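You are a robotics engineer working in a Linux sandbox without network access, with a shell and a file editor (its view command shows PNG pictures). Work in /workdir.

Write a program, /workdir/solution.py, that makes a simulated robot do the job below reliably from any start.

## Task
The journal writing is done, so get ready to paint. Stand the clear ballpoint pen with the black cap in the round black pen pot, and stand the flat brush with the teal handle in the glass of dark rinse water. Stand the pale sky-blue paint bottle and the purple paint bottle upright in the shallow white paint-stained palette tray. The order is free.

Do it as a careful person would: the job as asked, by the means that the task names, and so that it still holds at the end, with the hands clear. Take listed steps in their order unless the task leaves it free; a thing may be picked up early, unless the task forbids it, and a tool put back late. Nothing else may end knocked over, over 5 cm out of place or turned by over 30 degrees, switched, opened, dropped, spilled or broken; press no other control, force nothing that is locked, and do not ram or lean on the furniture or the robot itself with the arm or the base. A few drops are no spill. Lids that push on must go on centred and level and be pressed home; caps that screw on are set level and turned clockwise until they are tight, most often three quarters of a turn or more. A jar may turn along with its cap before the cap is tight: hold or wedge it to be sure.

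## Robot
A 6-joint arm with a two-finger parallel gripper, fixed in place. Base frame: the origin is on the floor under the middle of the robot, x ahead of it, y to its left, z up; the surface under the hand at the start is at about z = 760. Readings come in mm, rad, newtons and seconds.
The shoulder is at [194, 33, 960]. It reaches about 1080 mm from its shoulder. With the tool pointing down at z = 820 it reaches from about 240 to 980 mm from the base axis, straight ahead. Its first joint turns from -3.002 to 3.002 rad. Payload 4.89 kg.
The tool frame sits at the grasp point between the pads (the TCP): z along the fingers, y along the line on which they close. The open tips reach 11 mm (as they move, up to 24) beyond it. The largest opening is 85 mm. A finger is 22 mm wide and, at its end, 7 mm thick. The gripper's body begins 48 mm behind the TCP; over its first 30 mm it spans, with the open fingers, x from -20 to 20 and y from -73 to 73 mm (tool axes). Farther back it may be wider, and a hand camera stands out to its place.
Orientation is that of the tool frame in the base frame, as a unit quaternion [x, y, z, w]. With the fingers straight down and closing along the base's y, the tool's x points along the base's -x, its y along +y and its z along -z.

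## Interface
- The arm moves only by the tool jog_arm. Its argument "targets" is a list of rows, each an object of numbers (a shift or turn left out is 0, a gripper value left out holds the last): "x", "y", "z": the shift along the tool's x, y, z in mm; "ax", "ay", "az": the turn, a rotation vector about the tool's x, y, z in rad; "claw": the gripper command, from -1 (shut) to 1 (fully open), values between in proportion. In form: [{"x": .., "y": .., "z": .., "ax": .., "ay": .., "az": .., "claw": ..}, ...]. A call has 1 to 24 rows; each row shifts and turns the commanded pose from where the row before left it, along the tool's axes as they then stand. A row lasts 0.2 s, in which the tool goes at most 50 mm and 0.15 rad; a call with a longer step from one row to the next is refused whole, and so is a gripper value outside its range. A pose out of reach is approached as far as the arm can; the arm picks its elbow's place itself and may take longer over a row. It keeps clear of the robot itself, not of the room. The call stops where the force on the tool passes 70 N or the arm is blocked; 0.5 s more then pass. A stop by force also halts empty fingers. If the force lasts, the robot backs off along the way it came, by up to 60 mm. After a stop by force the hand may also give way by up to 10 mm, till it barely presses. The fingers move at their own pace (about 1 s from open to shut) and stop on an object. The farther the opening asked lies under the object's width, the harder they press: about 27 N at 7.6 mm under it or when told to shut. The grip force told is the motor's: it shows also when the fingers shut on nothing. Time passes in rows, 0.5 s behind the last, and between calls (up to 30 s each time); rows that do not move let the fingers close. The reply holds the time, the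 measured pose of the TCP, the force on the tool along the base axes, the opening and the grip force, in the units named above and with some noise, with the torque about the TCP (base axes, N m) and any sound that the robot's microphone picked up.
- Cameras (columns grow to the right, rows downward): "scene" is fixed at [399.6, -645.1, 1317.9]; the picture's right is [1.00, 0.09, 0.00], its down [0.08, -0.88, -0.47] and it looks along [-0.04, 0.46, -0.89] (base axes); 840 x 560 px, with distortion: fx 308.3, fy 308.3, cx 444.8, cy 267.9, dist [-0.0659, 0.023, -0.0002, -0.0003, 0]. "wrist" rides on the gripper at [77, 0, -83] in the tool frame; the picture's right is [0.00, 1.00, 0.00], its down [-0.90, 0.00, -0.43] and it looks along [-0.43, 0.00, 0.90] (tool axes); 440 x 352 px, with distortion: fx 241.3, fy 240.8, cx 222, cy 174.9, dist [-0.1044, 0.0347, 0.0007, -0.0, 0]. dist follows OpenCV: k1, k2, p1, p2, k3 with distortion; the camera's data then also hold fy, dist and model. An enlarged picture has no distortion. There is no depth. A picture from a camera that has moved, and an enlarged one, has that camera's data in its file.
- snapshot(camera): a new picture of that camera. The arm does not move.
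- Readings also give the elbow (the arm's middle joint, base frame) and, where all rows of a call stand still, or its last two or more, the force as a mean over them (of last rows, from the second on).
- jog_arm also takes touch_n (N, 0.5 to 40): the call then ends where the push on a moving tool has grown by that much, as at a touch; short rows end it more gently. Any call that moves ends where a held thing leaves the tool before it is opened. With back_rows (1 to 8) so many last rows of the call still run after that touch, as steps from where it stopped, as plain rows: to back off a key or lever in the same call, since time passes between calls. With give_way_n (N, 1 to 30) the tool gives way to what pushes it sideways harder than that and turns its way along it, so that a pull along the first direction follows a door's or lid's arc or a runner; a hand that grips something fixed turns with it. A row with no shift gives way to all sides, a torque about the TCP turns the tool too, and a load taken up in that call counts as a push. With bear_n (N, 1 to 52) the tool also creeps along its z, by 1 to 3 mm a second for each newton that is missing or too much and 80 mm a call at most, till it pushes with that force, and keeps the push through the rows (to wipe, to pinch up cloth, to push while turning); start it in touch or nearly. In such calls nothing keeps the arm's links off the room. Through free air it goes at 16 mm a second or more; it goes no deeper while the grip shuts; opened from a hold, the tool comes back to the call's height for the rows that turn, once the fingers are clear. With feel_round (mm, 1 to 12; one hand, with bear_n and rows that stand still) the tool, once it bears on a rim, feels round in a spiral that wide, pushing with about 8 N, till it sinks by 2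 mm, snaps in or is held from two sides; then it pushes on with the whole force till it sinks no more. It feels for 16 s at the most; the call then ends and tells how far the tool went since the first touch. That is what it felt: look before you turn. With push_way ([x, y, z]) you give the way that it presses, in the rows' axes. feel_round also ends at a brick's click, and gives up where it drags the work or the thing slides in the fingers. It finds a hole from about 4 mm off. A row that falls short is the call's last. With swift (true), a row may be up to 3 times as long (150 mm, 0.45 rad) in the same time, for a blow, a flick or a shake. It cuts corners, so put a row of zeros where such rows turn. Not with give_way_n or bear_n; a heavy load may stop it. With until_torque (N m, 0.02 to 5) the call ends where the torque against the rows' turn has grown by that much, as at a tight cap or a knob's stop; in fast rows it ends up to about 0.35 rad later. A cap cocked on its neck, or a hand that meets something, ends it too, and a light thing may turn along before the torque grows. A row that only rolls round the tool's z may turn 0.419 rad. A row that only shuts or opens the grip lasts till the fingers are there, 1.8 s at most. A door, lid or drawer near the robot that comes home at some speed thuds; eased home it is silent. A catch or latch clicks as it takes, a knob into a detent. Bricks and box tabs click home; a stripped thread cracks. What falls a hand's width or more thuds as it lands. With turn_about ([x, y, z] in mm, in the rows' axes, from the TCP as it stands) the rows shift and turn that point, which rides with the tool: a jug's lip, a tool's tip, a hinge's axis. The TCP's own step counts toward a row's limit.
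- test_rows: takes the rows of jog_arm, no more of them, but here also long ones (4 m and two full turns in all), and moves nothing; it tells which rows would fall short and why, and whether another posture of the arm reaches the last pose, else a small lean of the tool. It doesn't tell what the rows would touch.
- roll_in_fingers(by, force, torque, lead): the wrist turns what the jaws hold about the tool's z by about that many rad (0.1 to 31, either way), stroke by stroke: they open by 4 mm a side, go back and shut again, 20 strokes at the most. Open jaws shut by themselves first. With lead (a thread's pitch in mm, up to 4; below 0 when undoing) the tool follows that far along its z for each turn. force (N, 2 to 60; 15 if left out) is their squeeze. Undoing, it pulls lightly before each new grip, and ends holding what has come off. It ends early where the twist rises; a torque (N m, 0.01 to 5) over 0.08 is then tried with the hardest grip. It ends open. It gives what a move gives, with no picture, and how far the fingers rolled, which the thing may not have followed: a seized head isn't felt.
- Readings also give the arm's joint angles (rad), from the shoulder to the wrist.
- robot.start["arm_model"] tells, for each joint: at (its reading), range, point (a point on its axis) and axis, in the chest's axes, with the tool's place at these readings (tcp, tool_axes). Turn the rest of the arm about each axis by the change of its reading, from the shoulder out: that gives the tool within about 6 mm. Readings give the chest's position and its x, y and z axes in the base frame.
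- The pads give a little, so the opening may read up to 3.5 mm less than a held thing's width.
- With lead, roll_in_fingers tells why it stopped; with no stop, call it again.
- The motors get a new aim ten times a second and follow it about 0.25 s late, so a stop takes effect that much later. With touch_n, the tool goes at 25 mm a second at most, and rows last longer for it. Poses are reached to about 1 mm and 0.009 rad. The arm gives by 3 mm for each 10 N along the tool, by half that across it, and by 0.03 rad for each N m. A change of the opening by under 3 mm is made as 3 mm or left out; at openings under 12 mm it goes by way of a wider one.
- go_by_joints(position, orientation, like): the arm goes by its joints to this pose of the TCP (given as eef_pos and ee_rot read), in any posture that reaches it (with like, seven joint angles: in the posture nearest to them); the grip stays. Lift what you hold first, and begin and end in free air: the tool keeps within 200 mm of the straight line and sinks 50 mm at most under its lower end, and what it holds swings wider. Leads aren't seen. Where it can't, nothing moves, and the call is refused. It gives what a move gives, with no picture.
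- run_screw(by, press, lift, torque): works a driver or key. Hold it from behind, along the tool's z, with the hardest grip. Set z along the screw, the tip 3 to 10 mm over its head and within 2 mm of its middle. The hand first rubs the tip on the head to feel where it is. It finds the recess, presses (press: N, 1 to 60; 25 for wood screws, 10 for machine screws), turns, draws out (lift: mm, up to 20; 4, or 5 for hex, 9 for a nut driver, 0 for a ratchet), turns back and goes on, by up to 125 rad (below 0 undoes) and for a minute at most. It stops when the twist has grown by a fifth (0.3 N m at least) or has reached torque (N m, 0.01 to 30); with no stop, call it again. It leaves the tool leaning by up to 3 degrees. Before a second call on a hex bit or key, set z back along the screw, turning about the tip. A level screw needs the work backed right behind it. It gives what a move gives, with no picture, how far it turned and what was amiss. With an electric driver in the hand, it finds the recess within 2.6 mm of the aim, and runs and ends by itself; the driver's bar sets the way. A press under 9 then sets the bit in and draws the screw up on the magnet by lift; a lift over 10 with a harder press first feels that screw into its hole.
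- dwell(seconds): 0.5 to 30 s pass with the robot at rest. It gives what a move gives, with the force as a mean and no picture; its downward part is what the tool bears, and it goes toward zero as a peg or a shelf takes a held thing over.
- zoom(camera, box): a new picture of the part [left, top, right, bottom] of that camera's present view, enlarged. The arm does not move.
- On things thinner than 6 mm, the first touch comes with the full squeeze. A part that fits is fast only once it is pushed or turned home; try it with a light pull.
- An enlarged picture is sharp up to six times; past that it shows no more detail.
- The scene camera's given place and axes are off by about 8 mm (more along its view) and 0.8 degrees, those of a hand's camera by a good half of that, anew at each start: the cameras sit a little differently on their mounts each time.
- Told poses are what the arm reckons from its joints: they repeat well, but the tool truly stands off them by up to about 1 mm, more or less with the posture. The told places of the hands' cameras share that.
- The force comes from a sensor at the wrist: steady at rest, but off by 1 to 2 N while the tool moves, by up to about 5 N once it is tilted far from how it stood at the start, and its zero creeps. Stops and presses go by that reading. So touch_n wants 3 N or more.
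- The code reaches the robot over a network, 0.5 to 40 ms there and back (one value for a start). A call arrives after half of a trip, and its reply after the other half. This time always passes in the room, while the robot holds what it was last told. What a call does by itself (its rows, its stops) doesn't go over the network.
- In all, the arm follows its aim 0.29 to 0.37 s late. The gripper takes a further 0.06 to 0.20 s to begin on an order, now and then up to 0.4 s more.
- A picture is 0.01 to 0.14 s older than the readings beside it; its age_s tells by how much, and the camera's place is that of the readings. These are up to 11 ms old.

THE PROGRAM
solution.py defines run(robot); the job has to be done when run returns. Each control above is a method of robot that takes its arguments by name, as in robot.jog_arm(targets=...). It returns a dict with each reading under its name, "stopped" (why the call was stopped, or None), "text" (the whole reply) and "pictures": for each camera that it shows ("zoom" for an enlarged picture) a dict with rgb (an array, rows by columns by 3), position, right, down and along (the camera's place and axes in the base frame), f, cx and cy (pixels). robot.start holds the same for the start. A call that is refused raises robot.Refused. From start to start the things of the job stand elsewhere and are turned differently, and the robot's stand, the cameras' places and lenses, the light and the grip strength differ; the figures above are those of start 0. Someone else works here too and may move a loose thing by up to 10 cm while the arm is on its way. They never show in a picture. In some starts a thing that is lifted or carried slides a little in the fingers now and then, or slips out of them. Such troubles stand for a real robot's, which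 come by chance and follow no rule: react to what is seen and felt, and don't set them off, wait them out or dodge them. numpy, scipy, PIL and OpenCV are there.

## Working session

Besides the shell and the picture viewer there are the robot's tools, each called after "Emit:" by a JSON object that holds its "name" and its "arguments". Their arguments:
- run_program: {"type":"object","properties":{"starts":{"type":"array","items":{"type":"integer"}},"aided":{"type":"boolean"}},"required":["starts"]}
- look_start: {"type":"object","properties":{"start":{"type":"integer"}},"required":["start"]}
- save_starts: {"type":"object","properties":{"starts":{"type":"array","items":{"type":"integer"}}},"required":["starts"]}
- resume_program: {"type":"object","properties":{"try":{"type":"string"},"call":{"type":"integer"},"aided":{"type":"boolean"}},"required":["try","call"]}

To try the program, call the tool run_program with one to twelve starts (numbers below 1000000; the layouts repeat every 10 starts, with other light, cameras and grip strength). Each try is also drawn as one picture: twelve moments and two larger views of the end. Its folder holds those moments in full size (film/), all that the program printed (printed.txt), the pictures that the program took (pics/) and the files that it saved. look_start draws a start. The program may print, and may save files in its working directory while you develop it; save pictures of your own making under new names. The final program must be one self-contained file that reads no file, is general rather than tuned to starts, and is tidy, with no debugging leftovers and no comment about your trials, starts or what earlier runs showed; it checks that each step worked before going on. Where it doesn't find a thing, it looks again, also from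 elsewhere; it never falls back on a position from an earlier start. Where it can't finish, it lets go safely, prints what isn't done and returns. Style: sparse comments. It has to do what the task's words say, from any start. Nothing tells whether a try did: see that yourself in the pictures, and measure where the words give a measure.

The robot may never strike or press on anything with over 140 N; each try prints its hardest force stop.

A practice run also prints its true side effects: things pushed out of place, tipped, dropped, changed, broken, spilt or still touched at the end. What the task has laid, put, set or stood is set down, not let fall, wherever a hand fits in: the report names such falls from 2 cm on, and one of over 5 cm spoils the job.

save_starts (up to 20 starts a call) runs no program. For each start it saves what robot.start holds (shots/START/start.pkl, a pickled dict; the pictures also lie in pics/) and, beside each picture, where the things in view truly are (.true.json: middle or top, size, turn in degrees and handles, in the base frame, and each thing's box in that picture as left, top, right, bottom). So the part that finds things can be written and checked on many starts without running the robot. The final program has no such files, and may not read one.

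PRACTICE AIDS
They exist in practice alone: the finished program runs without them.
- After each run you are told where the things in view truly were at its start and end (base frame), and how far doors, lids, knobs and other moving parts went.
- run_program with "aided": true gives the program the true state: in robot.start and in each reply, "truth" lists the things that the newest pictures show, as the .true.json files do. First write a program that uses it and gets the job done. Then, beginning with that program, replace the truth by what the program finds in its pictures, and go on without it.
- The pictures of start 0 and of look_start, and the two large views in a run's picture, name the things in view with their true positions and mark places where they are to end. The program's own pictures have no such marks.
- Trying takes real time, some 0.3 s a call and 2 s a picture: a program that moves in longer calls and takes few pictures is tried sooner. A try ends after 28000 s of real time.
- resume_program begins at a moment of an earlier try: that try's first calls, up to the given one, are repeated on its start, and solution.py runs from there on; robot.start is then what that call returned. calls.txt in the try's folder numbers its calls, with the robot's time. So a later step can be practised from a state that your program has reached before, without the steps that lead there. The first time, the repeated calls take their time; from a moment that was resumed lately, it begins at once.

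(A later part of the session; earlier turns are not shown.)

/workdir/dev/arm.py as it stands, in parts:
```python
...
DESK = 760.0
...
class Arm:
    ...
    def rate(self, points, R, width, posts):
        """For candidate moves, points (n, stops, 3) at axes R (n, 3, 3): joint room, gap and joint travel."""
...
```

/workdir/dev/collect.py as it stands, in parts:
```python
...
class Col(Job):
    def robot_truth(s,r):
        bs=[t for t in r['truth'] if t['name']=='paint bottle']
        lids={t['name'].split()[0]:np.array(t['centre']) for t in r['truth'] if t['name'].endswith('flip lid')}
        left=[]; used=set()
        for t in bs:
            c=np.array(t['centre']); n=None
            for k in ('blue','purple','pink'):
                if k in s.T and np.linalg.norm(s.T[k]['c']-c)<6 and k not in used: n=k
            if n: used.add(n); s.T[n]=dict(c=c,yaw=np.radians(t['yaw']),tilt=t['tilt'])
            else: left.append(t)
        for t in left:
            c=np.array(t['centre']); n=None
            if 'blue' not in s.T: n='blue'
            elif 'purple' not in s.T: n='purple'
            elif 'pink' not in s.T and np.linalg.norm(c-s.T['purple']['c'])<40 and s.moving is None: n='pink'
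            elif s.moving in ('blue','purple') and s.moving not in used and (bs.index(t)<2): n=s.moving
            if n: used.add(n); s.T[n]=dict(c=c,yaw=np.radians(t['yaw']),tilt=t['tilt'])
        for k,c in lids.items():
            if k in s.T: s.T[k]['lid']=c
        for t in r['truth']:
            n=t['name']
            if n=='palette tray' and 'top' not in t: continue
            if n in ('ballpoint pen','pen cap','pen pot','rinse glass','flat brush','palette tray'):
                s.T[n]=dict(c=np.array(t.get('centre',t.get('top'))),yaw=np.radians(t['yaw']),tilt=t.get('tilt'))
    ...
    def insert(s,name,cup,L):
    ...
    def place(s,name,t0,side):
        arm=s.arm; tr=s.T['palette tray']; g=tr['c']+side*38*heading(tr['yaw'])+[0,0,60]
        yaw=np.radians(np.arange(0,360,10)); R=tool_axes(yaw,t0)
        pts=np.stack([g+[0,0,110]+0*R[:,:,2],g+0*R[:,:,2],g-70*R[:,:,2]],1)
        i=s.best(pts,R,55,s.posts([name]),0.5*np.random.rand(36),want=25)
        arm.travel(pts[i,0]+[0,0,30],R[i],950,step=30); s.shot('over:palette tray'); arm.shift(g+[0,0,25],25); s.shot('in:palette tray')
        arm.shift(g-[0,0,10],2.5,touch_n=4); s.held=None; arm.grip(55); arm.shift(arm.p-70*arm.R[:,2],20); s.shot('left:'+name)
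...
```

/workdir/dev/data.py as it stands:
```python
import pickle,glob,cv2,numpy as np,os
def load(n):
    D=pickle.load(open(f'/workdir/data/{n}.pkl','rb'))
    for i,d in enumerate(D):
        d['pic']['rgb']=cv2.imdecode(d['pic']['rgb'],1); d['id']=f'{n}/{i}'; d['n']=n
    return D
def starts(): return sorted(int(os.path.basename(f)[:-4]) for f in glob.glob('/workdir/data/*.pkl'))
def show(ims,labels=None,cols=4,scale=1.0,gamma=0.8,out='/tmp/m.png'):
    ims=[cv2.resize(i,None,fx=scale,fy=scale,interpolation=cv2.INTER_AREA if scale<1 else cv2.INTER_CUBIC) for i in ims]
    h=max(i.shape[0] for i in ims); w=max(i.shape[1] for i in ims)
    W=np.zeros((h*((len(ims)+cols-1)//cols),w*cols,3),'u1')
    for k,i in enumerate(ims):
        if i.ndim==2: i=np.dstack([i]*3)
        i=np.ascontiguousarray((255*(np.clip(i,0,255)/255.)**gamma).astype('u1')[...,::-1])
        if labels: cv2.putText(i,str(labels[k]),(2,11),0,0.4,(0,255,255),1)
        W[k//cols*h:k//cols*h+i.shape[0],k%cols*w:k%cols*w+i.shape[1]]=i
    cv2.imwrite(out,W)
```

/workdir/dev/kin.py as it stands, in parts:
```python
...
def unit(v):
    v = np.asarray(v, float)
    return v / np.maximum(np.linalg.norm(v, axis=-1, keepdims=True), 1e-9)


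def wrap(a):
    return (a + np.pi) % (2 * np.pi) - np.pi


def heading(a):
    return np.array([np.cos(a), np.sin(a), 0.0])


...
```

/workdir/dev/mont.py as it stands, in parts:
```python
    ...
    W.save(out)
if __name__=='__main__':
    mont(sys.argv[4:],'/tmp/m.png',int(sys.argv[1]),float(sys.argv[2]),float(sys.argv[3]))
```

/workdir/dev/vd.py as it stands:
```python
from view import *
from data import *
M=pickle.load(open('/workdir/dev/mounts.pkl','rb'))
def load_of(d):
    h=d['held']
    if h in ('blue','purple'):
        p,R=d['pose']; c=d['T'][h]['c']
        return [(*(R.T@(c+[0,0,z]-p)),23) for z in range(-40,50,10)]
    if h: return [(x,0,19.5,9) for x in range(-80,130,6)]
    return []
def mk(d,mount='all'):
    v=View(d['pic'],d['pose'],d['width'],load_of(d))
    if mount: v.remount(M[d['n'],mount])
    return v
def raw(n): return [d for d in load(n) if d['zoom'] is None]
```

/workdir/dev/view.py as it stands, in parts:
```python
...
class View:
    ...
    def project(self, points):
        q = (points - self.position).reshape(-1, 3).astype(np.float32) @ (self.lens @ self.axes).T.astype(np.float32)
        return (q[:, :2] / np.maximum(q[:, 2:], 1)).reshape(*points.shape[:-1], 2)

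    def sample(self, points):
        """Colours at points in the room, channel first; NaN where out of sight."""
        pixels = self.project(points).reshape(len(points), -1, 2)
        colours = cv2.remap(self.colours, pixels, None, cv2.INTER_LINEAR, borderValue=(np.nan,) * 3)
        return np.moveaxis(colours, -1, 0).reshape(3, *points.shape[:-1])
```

View /tmp/m.png

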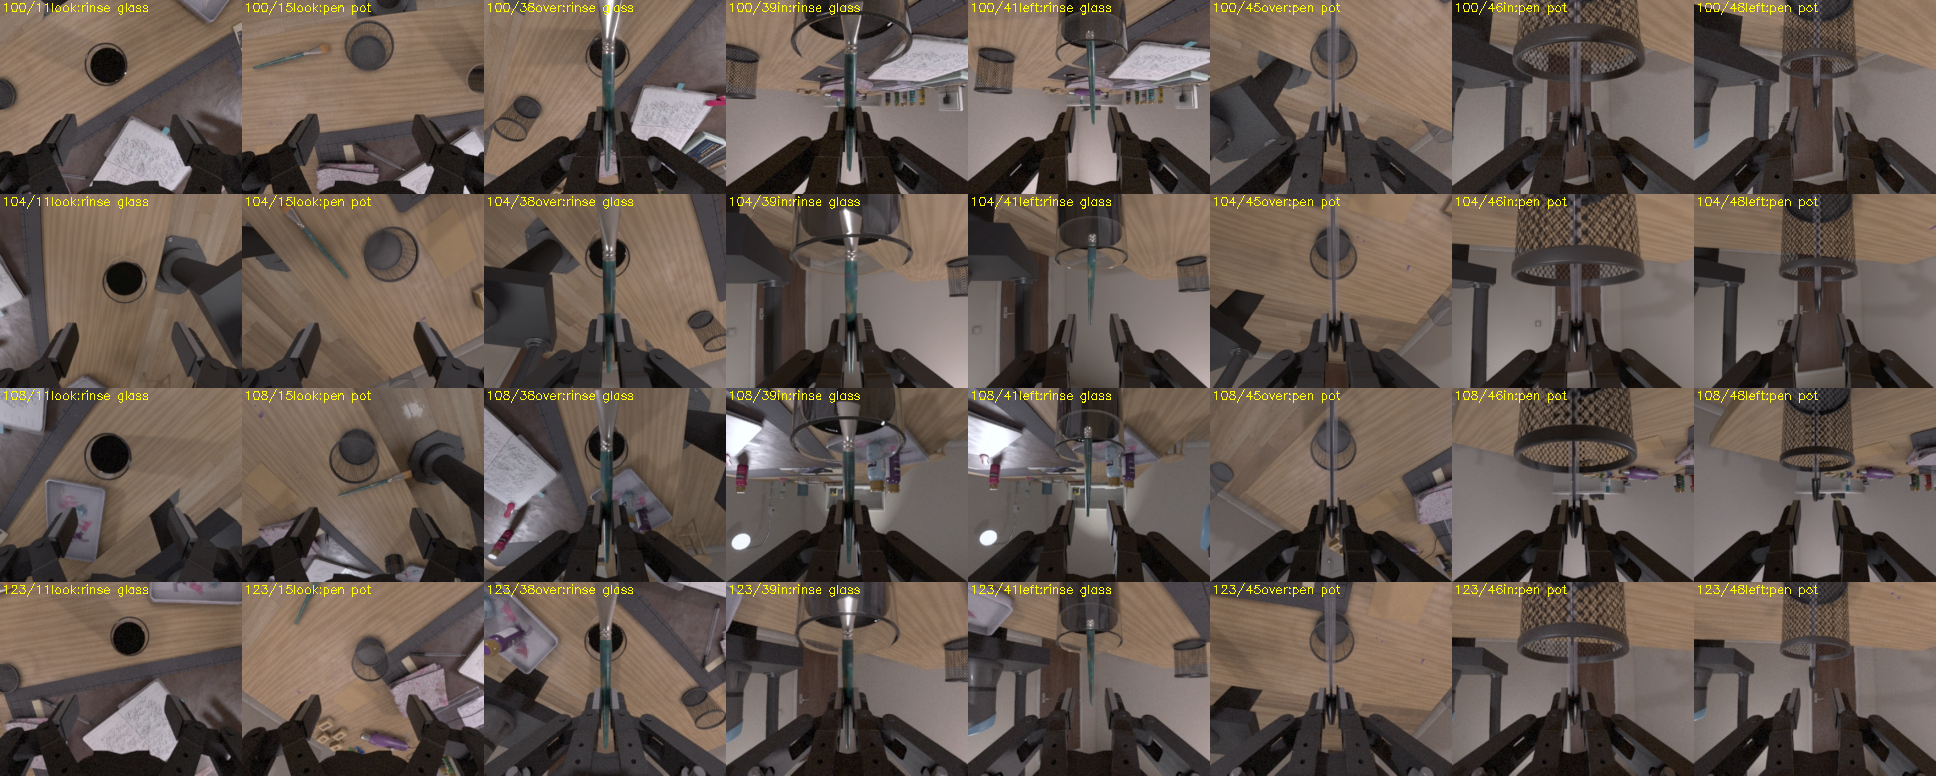

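```bash
cd /workdir/dev; cat > find.py <<'E'
from view import *

TURN = 2 * np.pi


def ramp(x, zero, one):
    return np.clip((x - zero) / (one - zero), 0, 1)


def band(x, low, high, soft):
    return ramp(x, low - soft, low) * ramp(x, high + soft, high)


def share(values, least=0.5):
    """Per candidate, the mean over the points in sight; it fades where too few of them are."""
    values = values.reshape(len(values), -1)
    seen = np.isfinite(values)
    return np.where(seen, values, 0).sum(1) / np.maximum(seen.sum(1), least * values.shape[1])


def gold(c):
    return ramp(c[2], 0.16, 0.36) * band(c[1], 0.15, 0.38, 0.1)


def sky_blue(c):
    return band(c[1], -0.24, -0.06, 0.08) * band(c[2], -0.25, -0.06, 0.06) * ramp(c[0], 3.7, 4.2)


def purple(c):
    return ramp(-c[2], 0.16, 0.34) * band(c[1] / np.maximum(-c[2], 0.1), 0.45, 1.0, 0.3)


def pink(c):
    return ramp(c[1], 0.3, 0.55) * ramp(c[1] / np.maximum(-c[2], 0.1), 1.1, 1.5) * ramp(-c[2], 0.1, 0.2)


def teal(c):
    return ramp(c[1], 0.04, -0.12) * band(c[2], -0.04, 0.2, 0.07)


def orange(c):
    return ramp(c[1], 0.26, 0.38) * ramp(c[2], 0.15, 0.35)


def grey(c):
    return band(c[1], 0.0, 0.14, 0.1) * band(c[2], -0.16, 0.02, 0.12)


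def unlike(a, b):
    return np.sqrt((a[0] - b[0]) ** 2 + 9 * (a[1] - b[1]) ** 2 + 9 * (a[2] - b[2]) ** 2)


def ridge(middle, left, right):
    """How far a colour stands out the same way from both its neighbours."""
    a, b = middle - left, middle - right
    return np.sqrt(np.maximum(a[0] * b[0] + 9 * (a[1] * b[1] + a[2] * b[2]), 0))


def axis_of(poses):
    yaw, pitch = poses[..., 3], poses[..., 4]
    return np.stack([np.cos(yaw) * np.cos(pitch), np.sin(yaw) * np.cos(pitch), np.sin(pitch)], -1)


class Probe:
    """Samples a view around candidate poses (x, y, z, yaw, pitch): along the axis, across it and toward the camera."""

    def __init__(self, view, poses, flat=False):
        self.view, self.origin = view, poses[:, None, :3]
        axis = axis_of(poses)
        self.sight = unit(view.position - poses[:, :3])
        across = unit(np.cross(UP if flat else self.sight + 1e-4, axis))
        self.frame = np.stack([axis, across, np.cross(axis, across)], 1)

    def __call__(self, along, across=0.0, out=0.0):
        local = np.stack(np.broadcast_arrays(along, across, out), -1)
        points = self.origin + local.reshape(-1, 3) @ self.frame
        return self.view.sample(points).reshape(3, -1, *local.shape[:-1])

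    def around(self, along, radius, angles):
        return self(along, radius * np.sin(angles), radius * np.cos(angles))


def circle(n):
    return (np.arange(n) + 0.5) * TURN / n


def column(*values):
    return np.array(values, float)[:, None]


FRONT = np.radians([-60, -30, 0, 30, 60])


def rate_standing(view, poses, paint):
    """A bottle upright, placed by the middle of its cap: sticker in a gold ring, gold side, coloured shoulder."""
    at = Probe(view, poses)
    top, side = ramp(at.sight[:, 2], 0.25, 0.7), ramp(at.sight[:, 2], 1.0, 0.85)
    sticker = at.around(10.5, column(3, 7.5), circle(8))
    ring = at.around(10.5, 11.8, circle(16))
    rim = share(ramp(ring[2] - share(sticker[2], 0.1)[:, None], 0.08, 0.35) * ramp(ring[2], 0.0, 0.15))
    cap = share(gold(at.around(column(-7, 0, 7), 13.5, FRONT)))
    shoulder = share(paint(at.around(column(-13.5, -17, -21), column(14.5, 16.5, 17.5), FRONT)))
    colour = (top * share(paint(sticker)) + side * shoulder) / (top + side)
    return np.sqrt(colour * (top * rim + side * cap) / (top + side))


def rate_lying(view, poses, paint):
    at = Probe(view, poses)
    cap = share(gold(at.around(column(38, 45, 52), 13.5, FRONT)))
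    shoulder = share(paint(at.around(column(31, 27, 23), column(14.5, 16.5, 17.5), FRONT)))
    foot = share(paint(at.around(column(-38.5, -42), 17.5, FRONT)))
    along, sides = column(-35, -20, -5, 10, 22), np.array([-1, 1])
    outside = at(along, 22 * sides)
    outline = share(ramp(unlike(at(along, 14 * sides), outside), 0.1, 0.5) * (1 - paint(outside)))
    return (cap * shoulder * (0.2 + 0.8 * foot) * outline) ** 0.4


def rate_brush(view, poses):
    at = Probe(view, poses)
    along = np.linspace(-94, 35, 12)
    middle = at(along[:, None], np.array([-1.2, 1.2]))
    left, right = at(along, -9), at(along, 9)
    handle = share(teal(middle) * ramp(np.fmin(left[1], right[1])[..., None] - middle[1], 0.0, 0.3), 0.4)
    ferrule = share(1 - teal(at(np.array([43, 48, 56, 66]))), 0.25)
    collar = share(teal(at(np.array([28, 32, 36]))))
    bristles = share(orange(at(column(84, 90, 96), np.array([-2, 2]))))
    end = 1 - share(teal(at(np.array([-104, -110, -118]))))
    return np.sqrt(handle * ferrule * end) * (0.7 + 0.15 * collar + 0.15 * bristles)


def rate_pen(view, poses):
    at = Probe(view, poses)
    along = np.linspace(-50, 52, 10)
    barrel = (at(along, -2) + at(along, 2)) / 2
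    left, right = at(along, -7.5), at(along, 7.5)
    level = share(barrel[0], 0.1)[:, None]
    clear = share(ramp(ridge(barrel, left, right), 0.08, 0.4) * grey(barrel) * ramp(np.abs(barrel[0] - level), 0.5, 0.15), 0.4)
    along = np.array([-86, -78, -70, -64, -59])
    cap = at(along[:, None], np.array([-2.5, 0, 2.5]))
    dark = cap[0].min(-1)
    beside = (at(along, -10)[0] + at(along, 10)[0]) / 2
    black = share(ramp(level - dark, 0.1, 0.55) * ramp(beside - dark, -0.15, 0.25) * grey(cap.mean(-1)))
    cone = share(ramp(level - at(np.array([60, 63]))[0], 0.0, 0.3))
    along = np.array([-112, -103, 82, 92])
    ends = 1 - share(ramp(ridge(at(along), at(along, -7.5), at(along, 7.5)), 0.15, 0.4), 1)
    return np.sqrt(clear * black * ends) * (0.85 + 0.15 * cone)


def rim_line(view, poses, radius, gap):
    """Colours on a level circle and just beside it, as the camera sees it: inner, on, outer."""
    turn = circle(24)
    out = np.stack([np.cos(turn), np.sin(turn), 0 * turn], -1)
    points = poses[:, None, :3] + radius * out
    aside = unit(np.cross(np.cross(UP, out), view.position - points))
    return [view.sample(points + k * gap * aside) for k in (-1, 0, 1)]


def rate_pot(view, poses):
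    at = Probe(view, poses)
    inner, rim, outer = rim_line(view, poses, 39, 4.5)
    line = share(ramp(unlike(rim, outer), 0.1, 0.6) * (0.5 + 0.5 * ramp(ridge(rim, inner, outer), 0.05, 0.35)), 0.6)
    floor = at.around(-90, column(10, 22, 31), circle(8))
    dull = share(ramp(floor[2], 0.16, 0.06) * band(floor[0], 3.1, 4.15, 0.35) * band(floor[1], 0, 0.2, 0.08))
    return line * np.sqrt(dull)


def rate_glass(view, poses):
    at = Probe(view, poses)
    water = at.around(-30, column(10, 22, 30), circle(12))[0]
    shore = at.around(-30, 36, circle(12))[0]
    black = share(ramp(water, 3.3, 2.8))
    edge = share(ramp(shore - water[:, -1], 0.15, 0.8))
    inner, rim, outer = rim_line(view, poses, 37.5, 3.5)
    line = share(ramp(unlike(rim, outer), 0.05, 0.5))
    return black * np.sqrt(edge * line)


def rate_tray(view, poses):
    at = Probe(view, poses, flat=True)
    ends, sides = np.linspace(-50, 50, 6), np.linspace(-100, 100, 9)
    edges = []
    for s in (-1, 1):
        for inner, outer in ((at(s * 113, ends), at(s * 121, ends)), (at(sides, s * 63), at(sides, s * 71))):
            edges.append(share(ramp(unlike(inner, outer), 0.12, 0.6) * grey(inner), 0.3))
    edges = np.sort(edges, 0)
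    floor = at(np.linspace(-95, 95, 9)[:, None], np.array([-48, 48]), -13)
    pale = share(grey(floor) * ramp(floor[0], 3.6, 4.1) * ramp(floor[2], 0.02, -0.03), 0.3)
    middle = at(np.linspace(-70, 70, 12)[:, None], np.linspace(-28, 28, 5), -13)
    stained = ramp(share(ramp(np.abs(middle[1] - 0.07), 0.06, 0.18) * ramp(middle[2], 0.08, 0.0), 0.3), 0.0, 0.15)
    return (0.1 * edges[0] + 0.3 * edges[1:].sum(0)) * np.sqrt(pale * (0.2 + 0.8 * stained))


def blur(x, size):
    """A box mean that skips what is out of sight."""
    seen = np.isfinite(x)
    return cv2.blur(np.where(seen, x, 0), (size, size)) / np.maximum(cv2.blur(seen.astype(x.dtype), (size, size)), 0.3)


class Model:
    """How to find one kind of thing: a quick hint at one of its parts, and a rating of whole poses."""

    def __init__(self, rate, height, hint, step, turns=1, part=0.0, lift=0.0, seeds=300):
        self.rate, self.height, self.hint, self.step = rate, height, hint, step
        self.turns, self.part, self.lift, self.seeds = turns, part, lift, seeds

    def search(self, view, middle, reach, most=1):
        """The best distinct (score, pose) within reach of a place."""
        span = np.arange(-reach - abs(self.part), reach + abs(self.part) + 1, self.step)
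        plane = np.stack(np.broadcast_arrays(middle[0] + span[:, None], middle[1] + span, self.height), -1)
        hints = np.nan_to_num(self.hint(view.sample(plane + self.lift * UP))).ravel()
        best = np.argsort(-hints)[:self.seeds]
        seeds = plane.reshape(-1, 3)[best[hints[best] > 0.15]]
        poses = np.zeros((len(seeds), self.turns, 5))
        poses[..., 3:] = np.c_[circle(self.turns), np.full(self.turns, TURN / 4 if self.turns == 1 else 0)]
        poses[..., :3] = seeds[:, None] - self.part * axis_of(poses)
        poses = poses[np.linalg.norm(poses[..., :2] - middle[:2], axis=-1) < reach]
        scores = np.concatenate([np.zeros(0)] + [self.rate(view, poses[i:i + 8000]) for i in range(0, len(poses), 8000)])
        found = []
        while len(found) < most + 2 and len(poses) and scores.max() > 0.1:
            start = poses[scores.argmax()]
            found.append(self.refine(view, start))
            apart = np.linalg.norm(poses[:, :2] - start[:2], axis=1) > 25
            poses, scores = poses[apart], scores[apart]
        return sorted(found, key=lambda f: -f[0])[:most]

    def refine(self, view, pose):
        noise = np.random.default_rng(0).normal(size=(7, 200, 3))
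        spread = np.diag([self.step + abs(self.part) / 15, self.step, 0 if self.turns == 1 else 0.8 * TURN / self.turns])
        for draw in noise:
            u = heading(pose[3])
            steps = np.r_[draw, -draw] @ spread
            poses = pose + steps @ [[u[0], u[1], 0, 0, 0], [-u[1], u[0], 0, 0, 0], [0, 0, 0, 1, 0]]
            scores = self.rate(view, poses)
            elite = np.argsort(-scores)[:40]
            pose = poses[elite].mean(0)
            spread = np.diag(0.3 * np.diag(spread) + 0.8 * steps[elite].std(0))
        return float(scores[elite].mean()), pose


def standing_model(paint):
    return Model(lambda view, poses: rate_standing(view, poses, paint), DESK + 91.5,
                 lambda c: blur(gold(c), 7) + 3 * np.minimum(blur(paint(c), 13), 0.2) - 0.45 * (blur(paint(c), 13) < 0.01) * 2, 3, seeds=3000)


def lying_model(paint):
    return Model(lambda view, poses: rate_lying(view, poses, paint), DESK + 20,
                 lambda c: np.sqrt(blur(paint(c), 3) * blur(ramp(c[2], 0.27, 0.4), 9)), 4, 36, 27)


PAINTS = {'blue': sky_blue, 'purple': purple, 'pink': pink}
MODELS = {
    'tray': Model(rate_tray, DESK + 17, lambda c: blur(grey(c) * ramp(c[0], 3.6, 4.1), 13) * ramp(blur(ramp(np.abs(c[1] - 0.07), 0.06, 0.18) * ramp(c[2], 0.08, 0.0), 11), 0, 0.15), 8, 60, seeds=250),
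    'glass': Model(rate_glass, DESK + 80, lambda c: blur(ramp(c[0], 3.3, 2.8), 11), 4, lift=-30, seeds=4000),
    'pot': Model(rate_pot, DESK + 97, lambda c: blur(ramp(c[2], 0.16, 0.06) * band(c[0], 3.1, 4.15, 0.35), 15) - 0.3, 3, lift=-90, seeds=12000),
    'brush': Model(rate_brush, DESK + 6, lambda c: teal(c) * ramp(blur(c[1], 9) - c[1], 0, 0.3), 3, 120, 0, seeds=200),
    'pen': Model(rate_pen, DESK + 8, lambda c: grey(c) * ramp(blur(c[0], 9) - blur(c[0], 3), 0, 0.6) + 0.1, 2.5, 150, -72, seeds=500),
    **{name: standing_model(paint) for name, paint in PAINTS.items()},
    **{'lying ' + name: lying_model(paint) for name, paint in PAINTS.items()},
}
E
cat > ev.py <<'E'
import sys,time; sys.path.insert(0,'/workdir/dev')
from vd import *
from find import *
from collections import defaultdict
import multiprocessing as mp
cv2.setNumThreads(1)
KEY={'tray':'palette tray','glass':'rinse glass','pot':'pen pot','brush':'flat brush','pen':'ballpoint pen'}
def truth(name,T):
    k=KEY.get(name,name.replace('lying ',''))
    if k not in T: return None
    t=T[k]; c=t['c']; yaw=None
    if name=='pen':
        if 'pen cap' not in T or c[2]>800: return None
        u=c-T['pen cap']['c']; yaw=np.arctan2(u[1],u[0])
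    if name=='brush':
        if c[2]>800: return None
        yaw=t['yaw']
    if name=='tray': yaw=t['yaw']
    if name in PAINTS and (t['tilt']>20 or c[2]>820): return None
    if name.startswith('lying'):
        if t['tilt']<60 or 'lid' not in t: return None
        u=t['lid']-c; yaw=np.arctan2(u[1],u[0])
    return c,yaw
def one(a):
    n,name,tags=a; D=raw(n); out=[]; m=MODELS[name]
    for d in D:
        if not any(d['tag'].startswith(t) for t in tags): continue
        v=mk(d,'survey' if d['tag']=='survey0' else 'all'); t0=time.time()
        mid=v.position+v.axes[2]*(v.position[2]-780)/max(-v.axes[2,2],.7)*[.5,.5,1]
        F=m.search(v,mid,1.0*(v.position[2]-740)+40,3); dt=time.time()-t0
        tr=truth(name,d['T']); vis=0; hit=None; fp=(0,None)
        if tr and d['held']!=KEY.get(name,name):
            c,yaw=tr; ext={'pen':85,'brush':90,'tray':100}.get(name,15 if name in PAINTS else 35); u=heading(yaw or 0); w=np.cross(UP,u)*{'tray':55,'pot':35,'glass':35}.get(name,2)
            P=np.array([c*[1,1,0]+[0,0,m.height]+s*ext*u+k*w for s in np.linspace(-1,1,7) for k in(-1,1)])
            vis=np.isfinite(v.sample(P[None])[0]).mean()
        for s,p in F:
            if tr and np.linalg.norm(p[:2]-tr[0][:2])<(25 if name in('pen','brush','tray') else 18):
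                if hit is None:
                    e=p[:2]-tr[0][:2]; dy=0
                    if tr[1] is not None:
                        u=heading(tr[1])[:2]; e=np.array([e@u,e@[-u[1],u[0]]]); dy=wrap(p[3]-tr[1])
                        if name=='tray': dy=wrap(2*dy)/2
                    hit=(s,e,np.degrees(dy),p)
            elif s>fp[0]: fp=(s,p)
        dist=np.linalg.norm(v.position-tr[0]) if tr else 0
        out.append(dict(id=d['id'],tag=d['tag'],vis=vis,hit=hit,fp=fp,dt=dt,dist=dist,tr=tr))
    return out
def crop(id,p,name):
    n,i=map(int,id.split('/')); d=load(n)[i]; v=mk(d); px=v.project(np.array([[p[0],p[1],MODELS[name].height]]))[0]
    im=v.rgb.copy(); cv2.circle(im,tuple(px.round().astype(int).tolist()),2,(0,255,0),-1)
    if len(p)>3 and MODELS[name].turns>1:
        q=v.project(np.array([p[:3]+60*heading(p[3])]))[0]; cv2.circle(im,tuple(q.round().astype(int).tolist()),2,(255,0,0),-1)
    return cv2.getRectSubPix(im,(220,220),tuple(map(float,px)))
if __name__=='__main__':
    tags=sys.argv[2].split(',') if len(sys.argv)>2 else ['survey','look']
    ims=[];L=[]
    for name in sys.argv[1].split(','):
        with mp.Pool(2) as P: R=sum(P.map(one,[(n,name,tags) for n in starts()]),[])
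        pickle.dump(R,open(f'/tmp/ev_{name}.pkl','wb'))
        print('==',name,len(R),'views, mean time',np.mean([r['dt'] for r in R]).round(2))
        V=[r for r in R if r['vis']>=(0.9 if len(sys.argv)<4 else float(sys.argv[3]))]
        for lab,S in (('near',[r for r in V if r['dist']<380]),('far',[r for r in V if r['dist']>=380])):
            if not S: continue
            H=[r['hit'] for r in S if r['hit']]
            print(' ',lab,len(S),'scores',np.percentile([r['hit'][0] if r['hit'] else 0 for r in S],[0,5,20,50,100]).round(2),'err',*([np.percentile([abs(h[1][k]) for h in H],[50,95,100]).round(1) for k in (0,1)]+[np.percentile([abs(h[2]) for h in H],[50,95,100]).round(1)] if H else []))
        print('  false',np.percentile([r['fp'][0] for r in R],[50,90,97,100]).round(2))
        for r in sorted(V,key=lambda r:(r['hit'][0] if r['hit'] else 0)+(r['dist']>380)*.2)[:8]:
            ims.append(crop(r['id'],r['hit'][3] if r['hit'] else r['tr'][0],name)); L.append(f"T {r['id']} {r['hit'][0] if r['hit'] else 0:.2f} d{r['dist']:.0f}")
        for r in sorted(R,key=lambda r:-r['fp'][0])[:8]:
            if r['fp'][1] is not None: ims.append(crop(r['id'],r['fp'][1],name)); L.append(f"F {r['id']} {r['fp'][0]:.2f}")
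    show(ims,L,8,1,0.7)
E
export OMP_NUM_THREADS=1 OPENBLAS_NUM_THREADS=1; time python3 ev.py blue,purple,glass survey,look
```

```text
== blue 348 views, mean time 0.04
  near 37 scores [0.63 0.72 0.84 0.91 0.99] err [0.5 1.4 2. ] [0.8 2.  3.1] [0. 0. 0.]
  far 29 scores [0.58 0.59 0.64 0.7  0.88] err [1.2 5.4 6.9] [2.4 5.8 6.7] [0. 0. 0.]
  false [0.16 0.42 0.54 0.65]
== purple 348 views, mean time 0.04
  near 32 scores [0.81 0.83 0.88 0.93 1.  ] err [0.5 1.9 2.5] [1.1 2.4 3.2] [0. 0. 0.]
  far 25 scores [0.41 0.44 0.61 0.68 0.85] err [1.3 4.3 6.9] [1.8 5.8 7.2] [0. 0. 0.]
  false [0.23 0.47 0.55 0.71]
== glass 348 views, mean time 0.07
  near 31 scores [0.37 0.5  0.68 0.84 1.  ] err [0.4 2.2 4.4] [0.4 1.9 4.9] [0. 0. 0.]
  far 44 scores [0.   0.   0.4  0.71 1.  ] err [0.9 4.4 6.3] [1.4 5.1 6.5] [0. 0. 0.]
  false [0.18 0.44 0.52 0.64]
real	0m50.244s
user	1m25.204s
sys	0m1.393s
```

View /tmp/m.png

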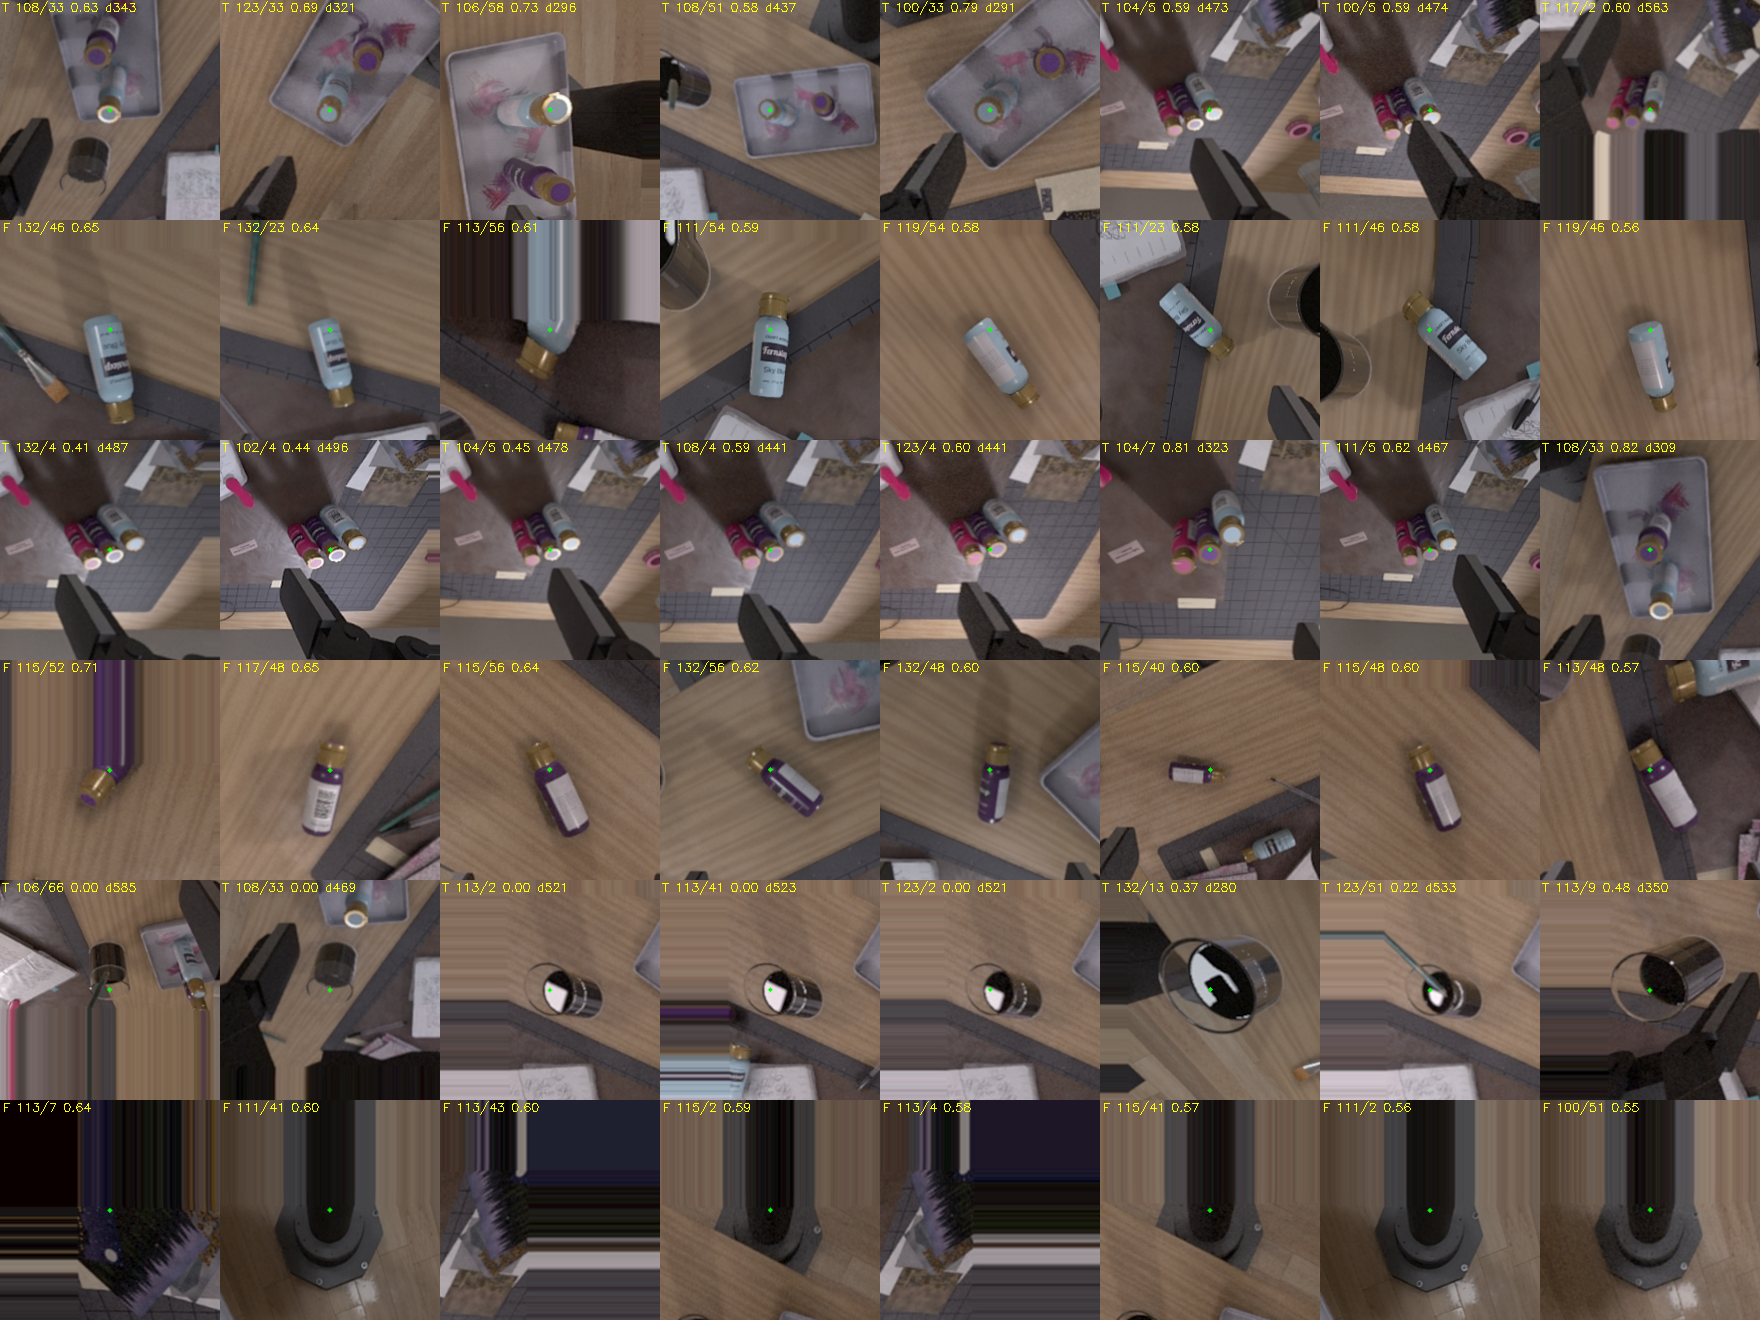

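```bash
cd /workdir/dev; export OMP_NUM_THREADS=1 OPENBLAS_NUM_THREADS=1; time python3 ev.py pot,tray,brush,pen survey,look
```

```text
== pot 348 views, mean time 0.15
  near 33 scores [0.59 0.7  0.75 0.83 1.  ] err [0.8 2.6 2.9] [0.7 1.9 2.6] [0. 0. 0.]
  far 11 scores [0.54 0.62 0.75 0.77 0.85] err [0.9 3.9 4.6] [4.  5.  5.1] [0. 0. 0.]
  false [0.4  0.52 0.57 0.69]
== tray 348 views, mean time 0.21
  near 37 scores [0.8  0.88 0.93 0.98 1.  ] err [0.5 1.8 3.7] [0.7 2.  6.3] [0.2 0.5 0.8]
  far 33 scores [0.78 0.8  0.85 0.92 1.  ] err [0.8 5.5 7.7] [1.4 4.7 8.8] [0.3 0.7 0.8]
  false [0.36 0.57 0.63 0.71]
== brush 348 views, mean time 0.09
  near 36 scores [0.75 0.82 0.86 0.95 1.  ] err [1.5 6.3 8.9] [ 1.5  3.8 10.8] [1.  2.2 3.7]
  far 33 scores [0.   0.69 0.79 0.9  0.99] err [ 1.7  6.4 14.6] [ 1.8  8.3 10.8] [0.4 2.  2.7]
  false [0.33 0.83 0.85 0.86]
== pen 348 views, mean time 0.48
  near 42 scores [0.   0.7  0.93 0.99 1.  ] err [ 1.1  4.4 10.3] [0.5 1.8 2.1] [1.4 3.6 4.1]
  far 31 scores [0.   0.   0.81 0.98 1.  ] err [1.5 3.8 5.9] [ 1.3  4.5 11.1] [0.9 2.7 2.8]
  false [0.59 0.76 0.85 0.95]
real	3m19.457s
user	6m7.550s
sys	0m8.446s
```

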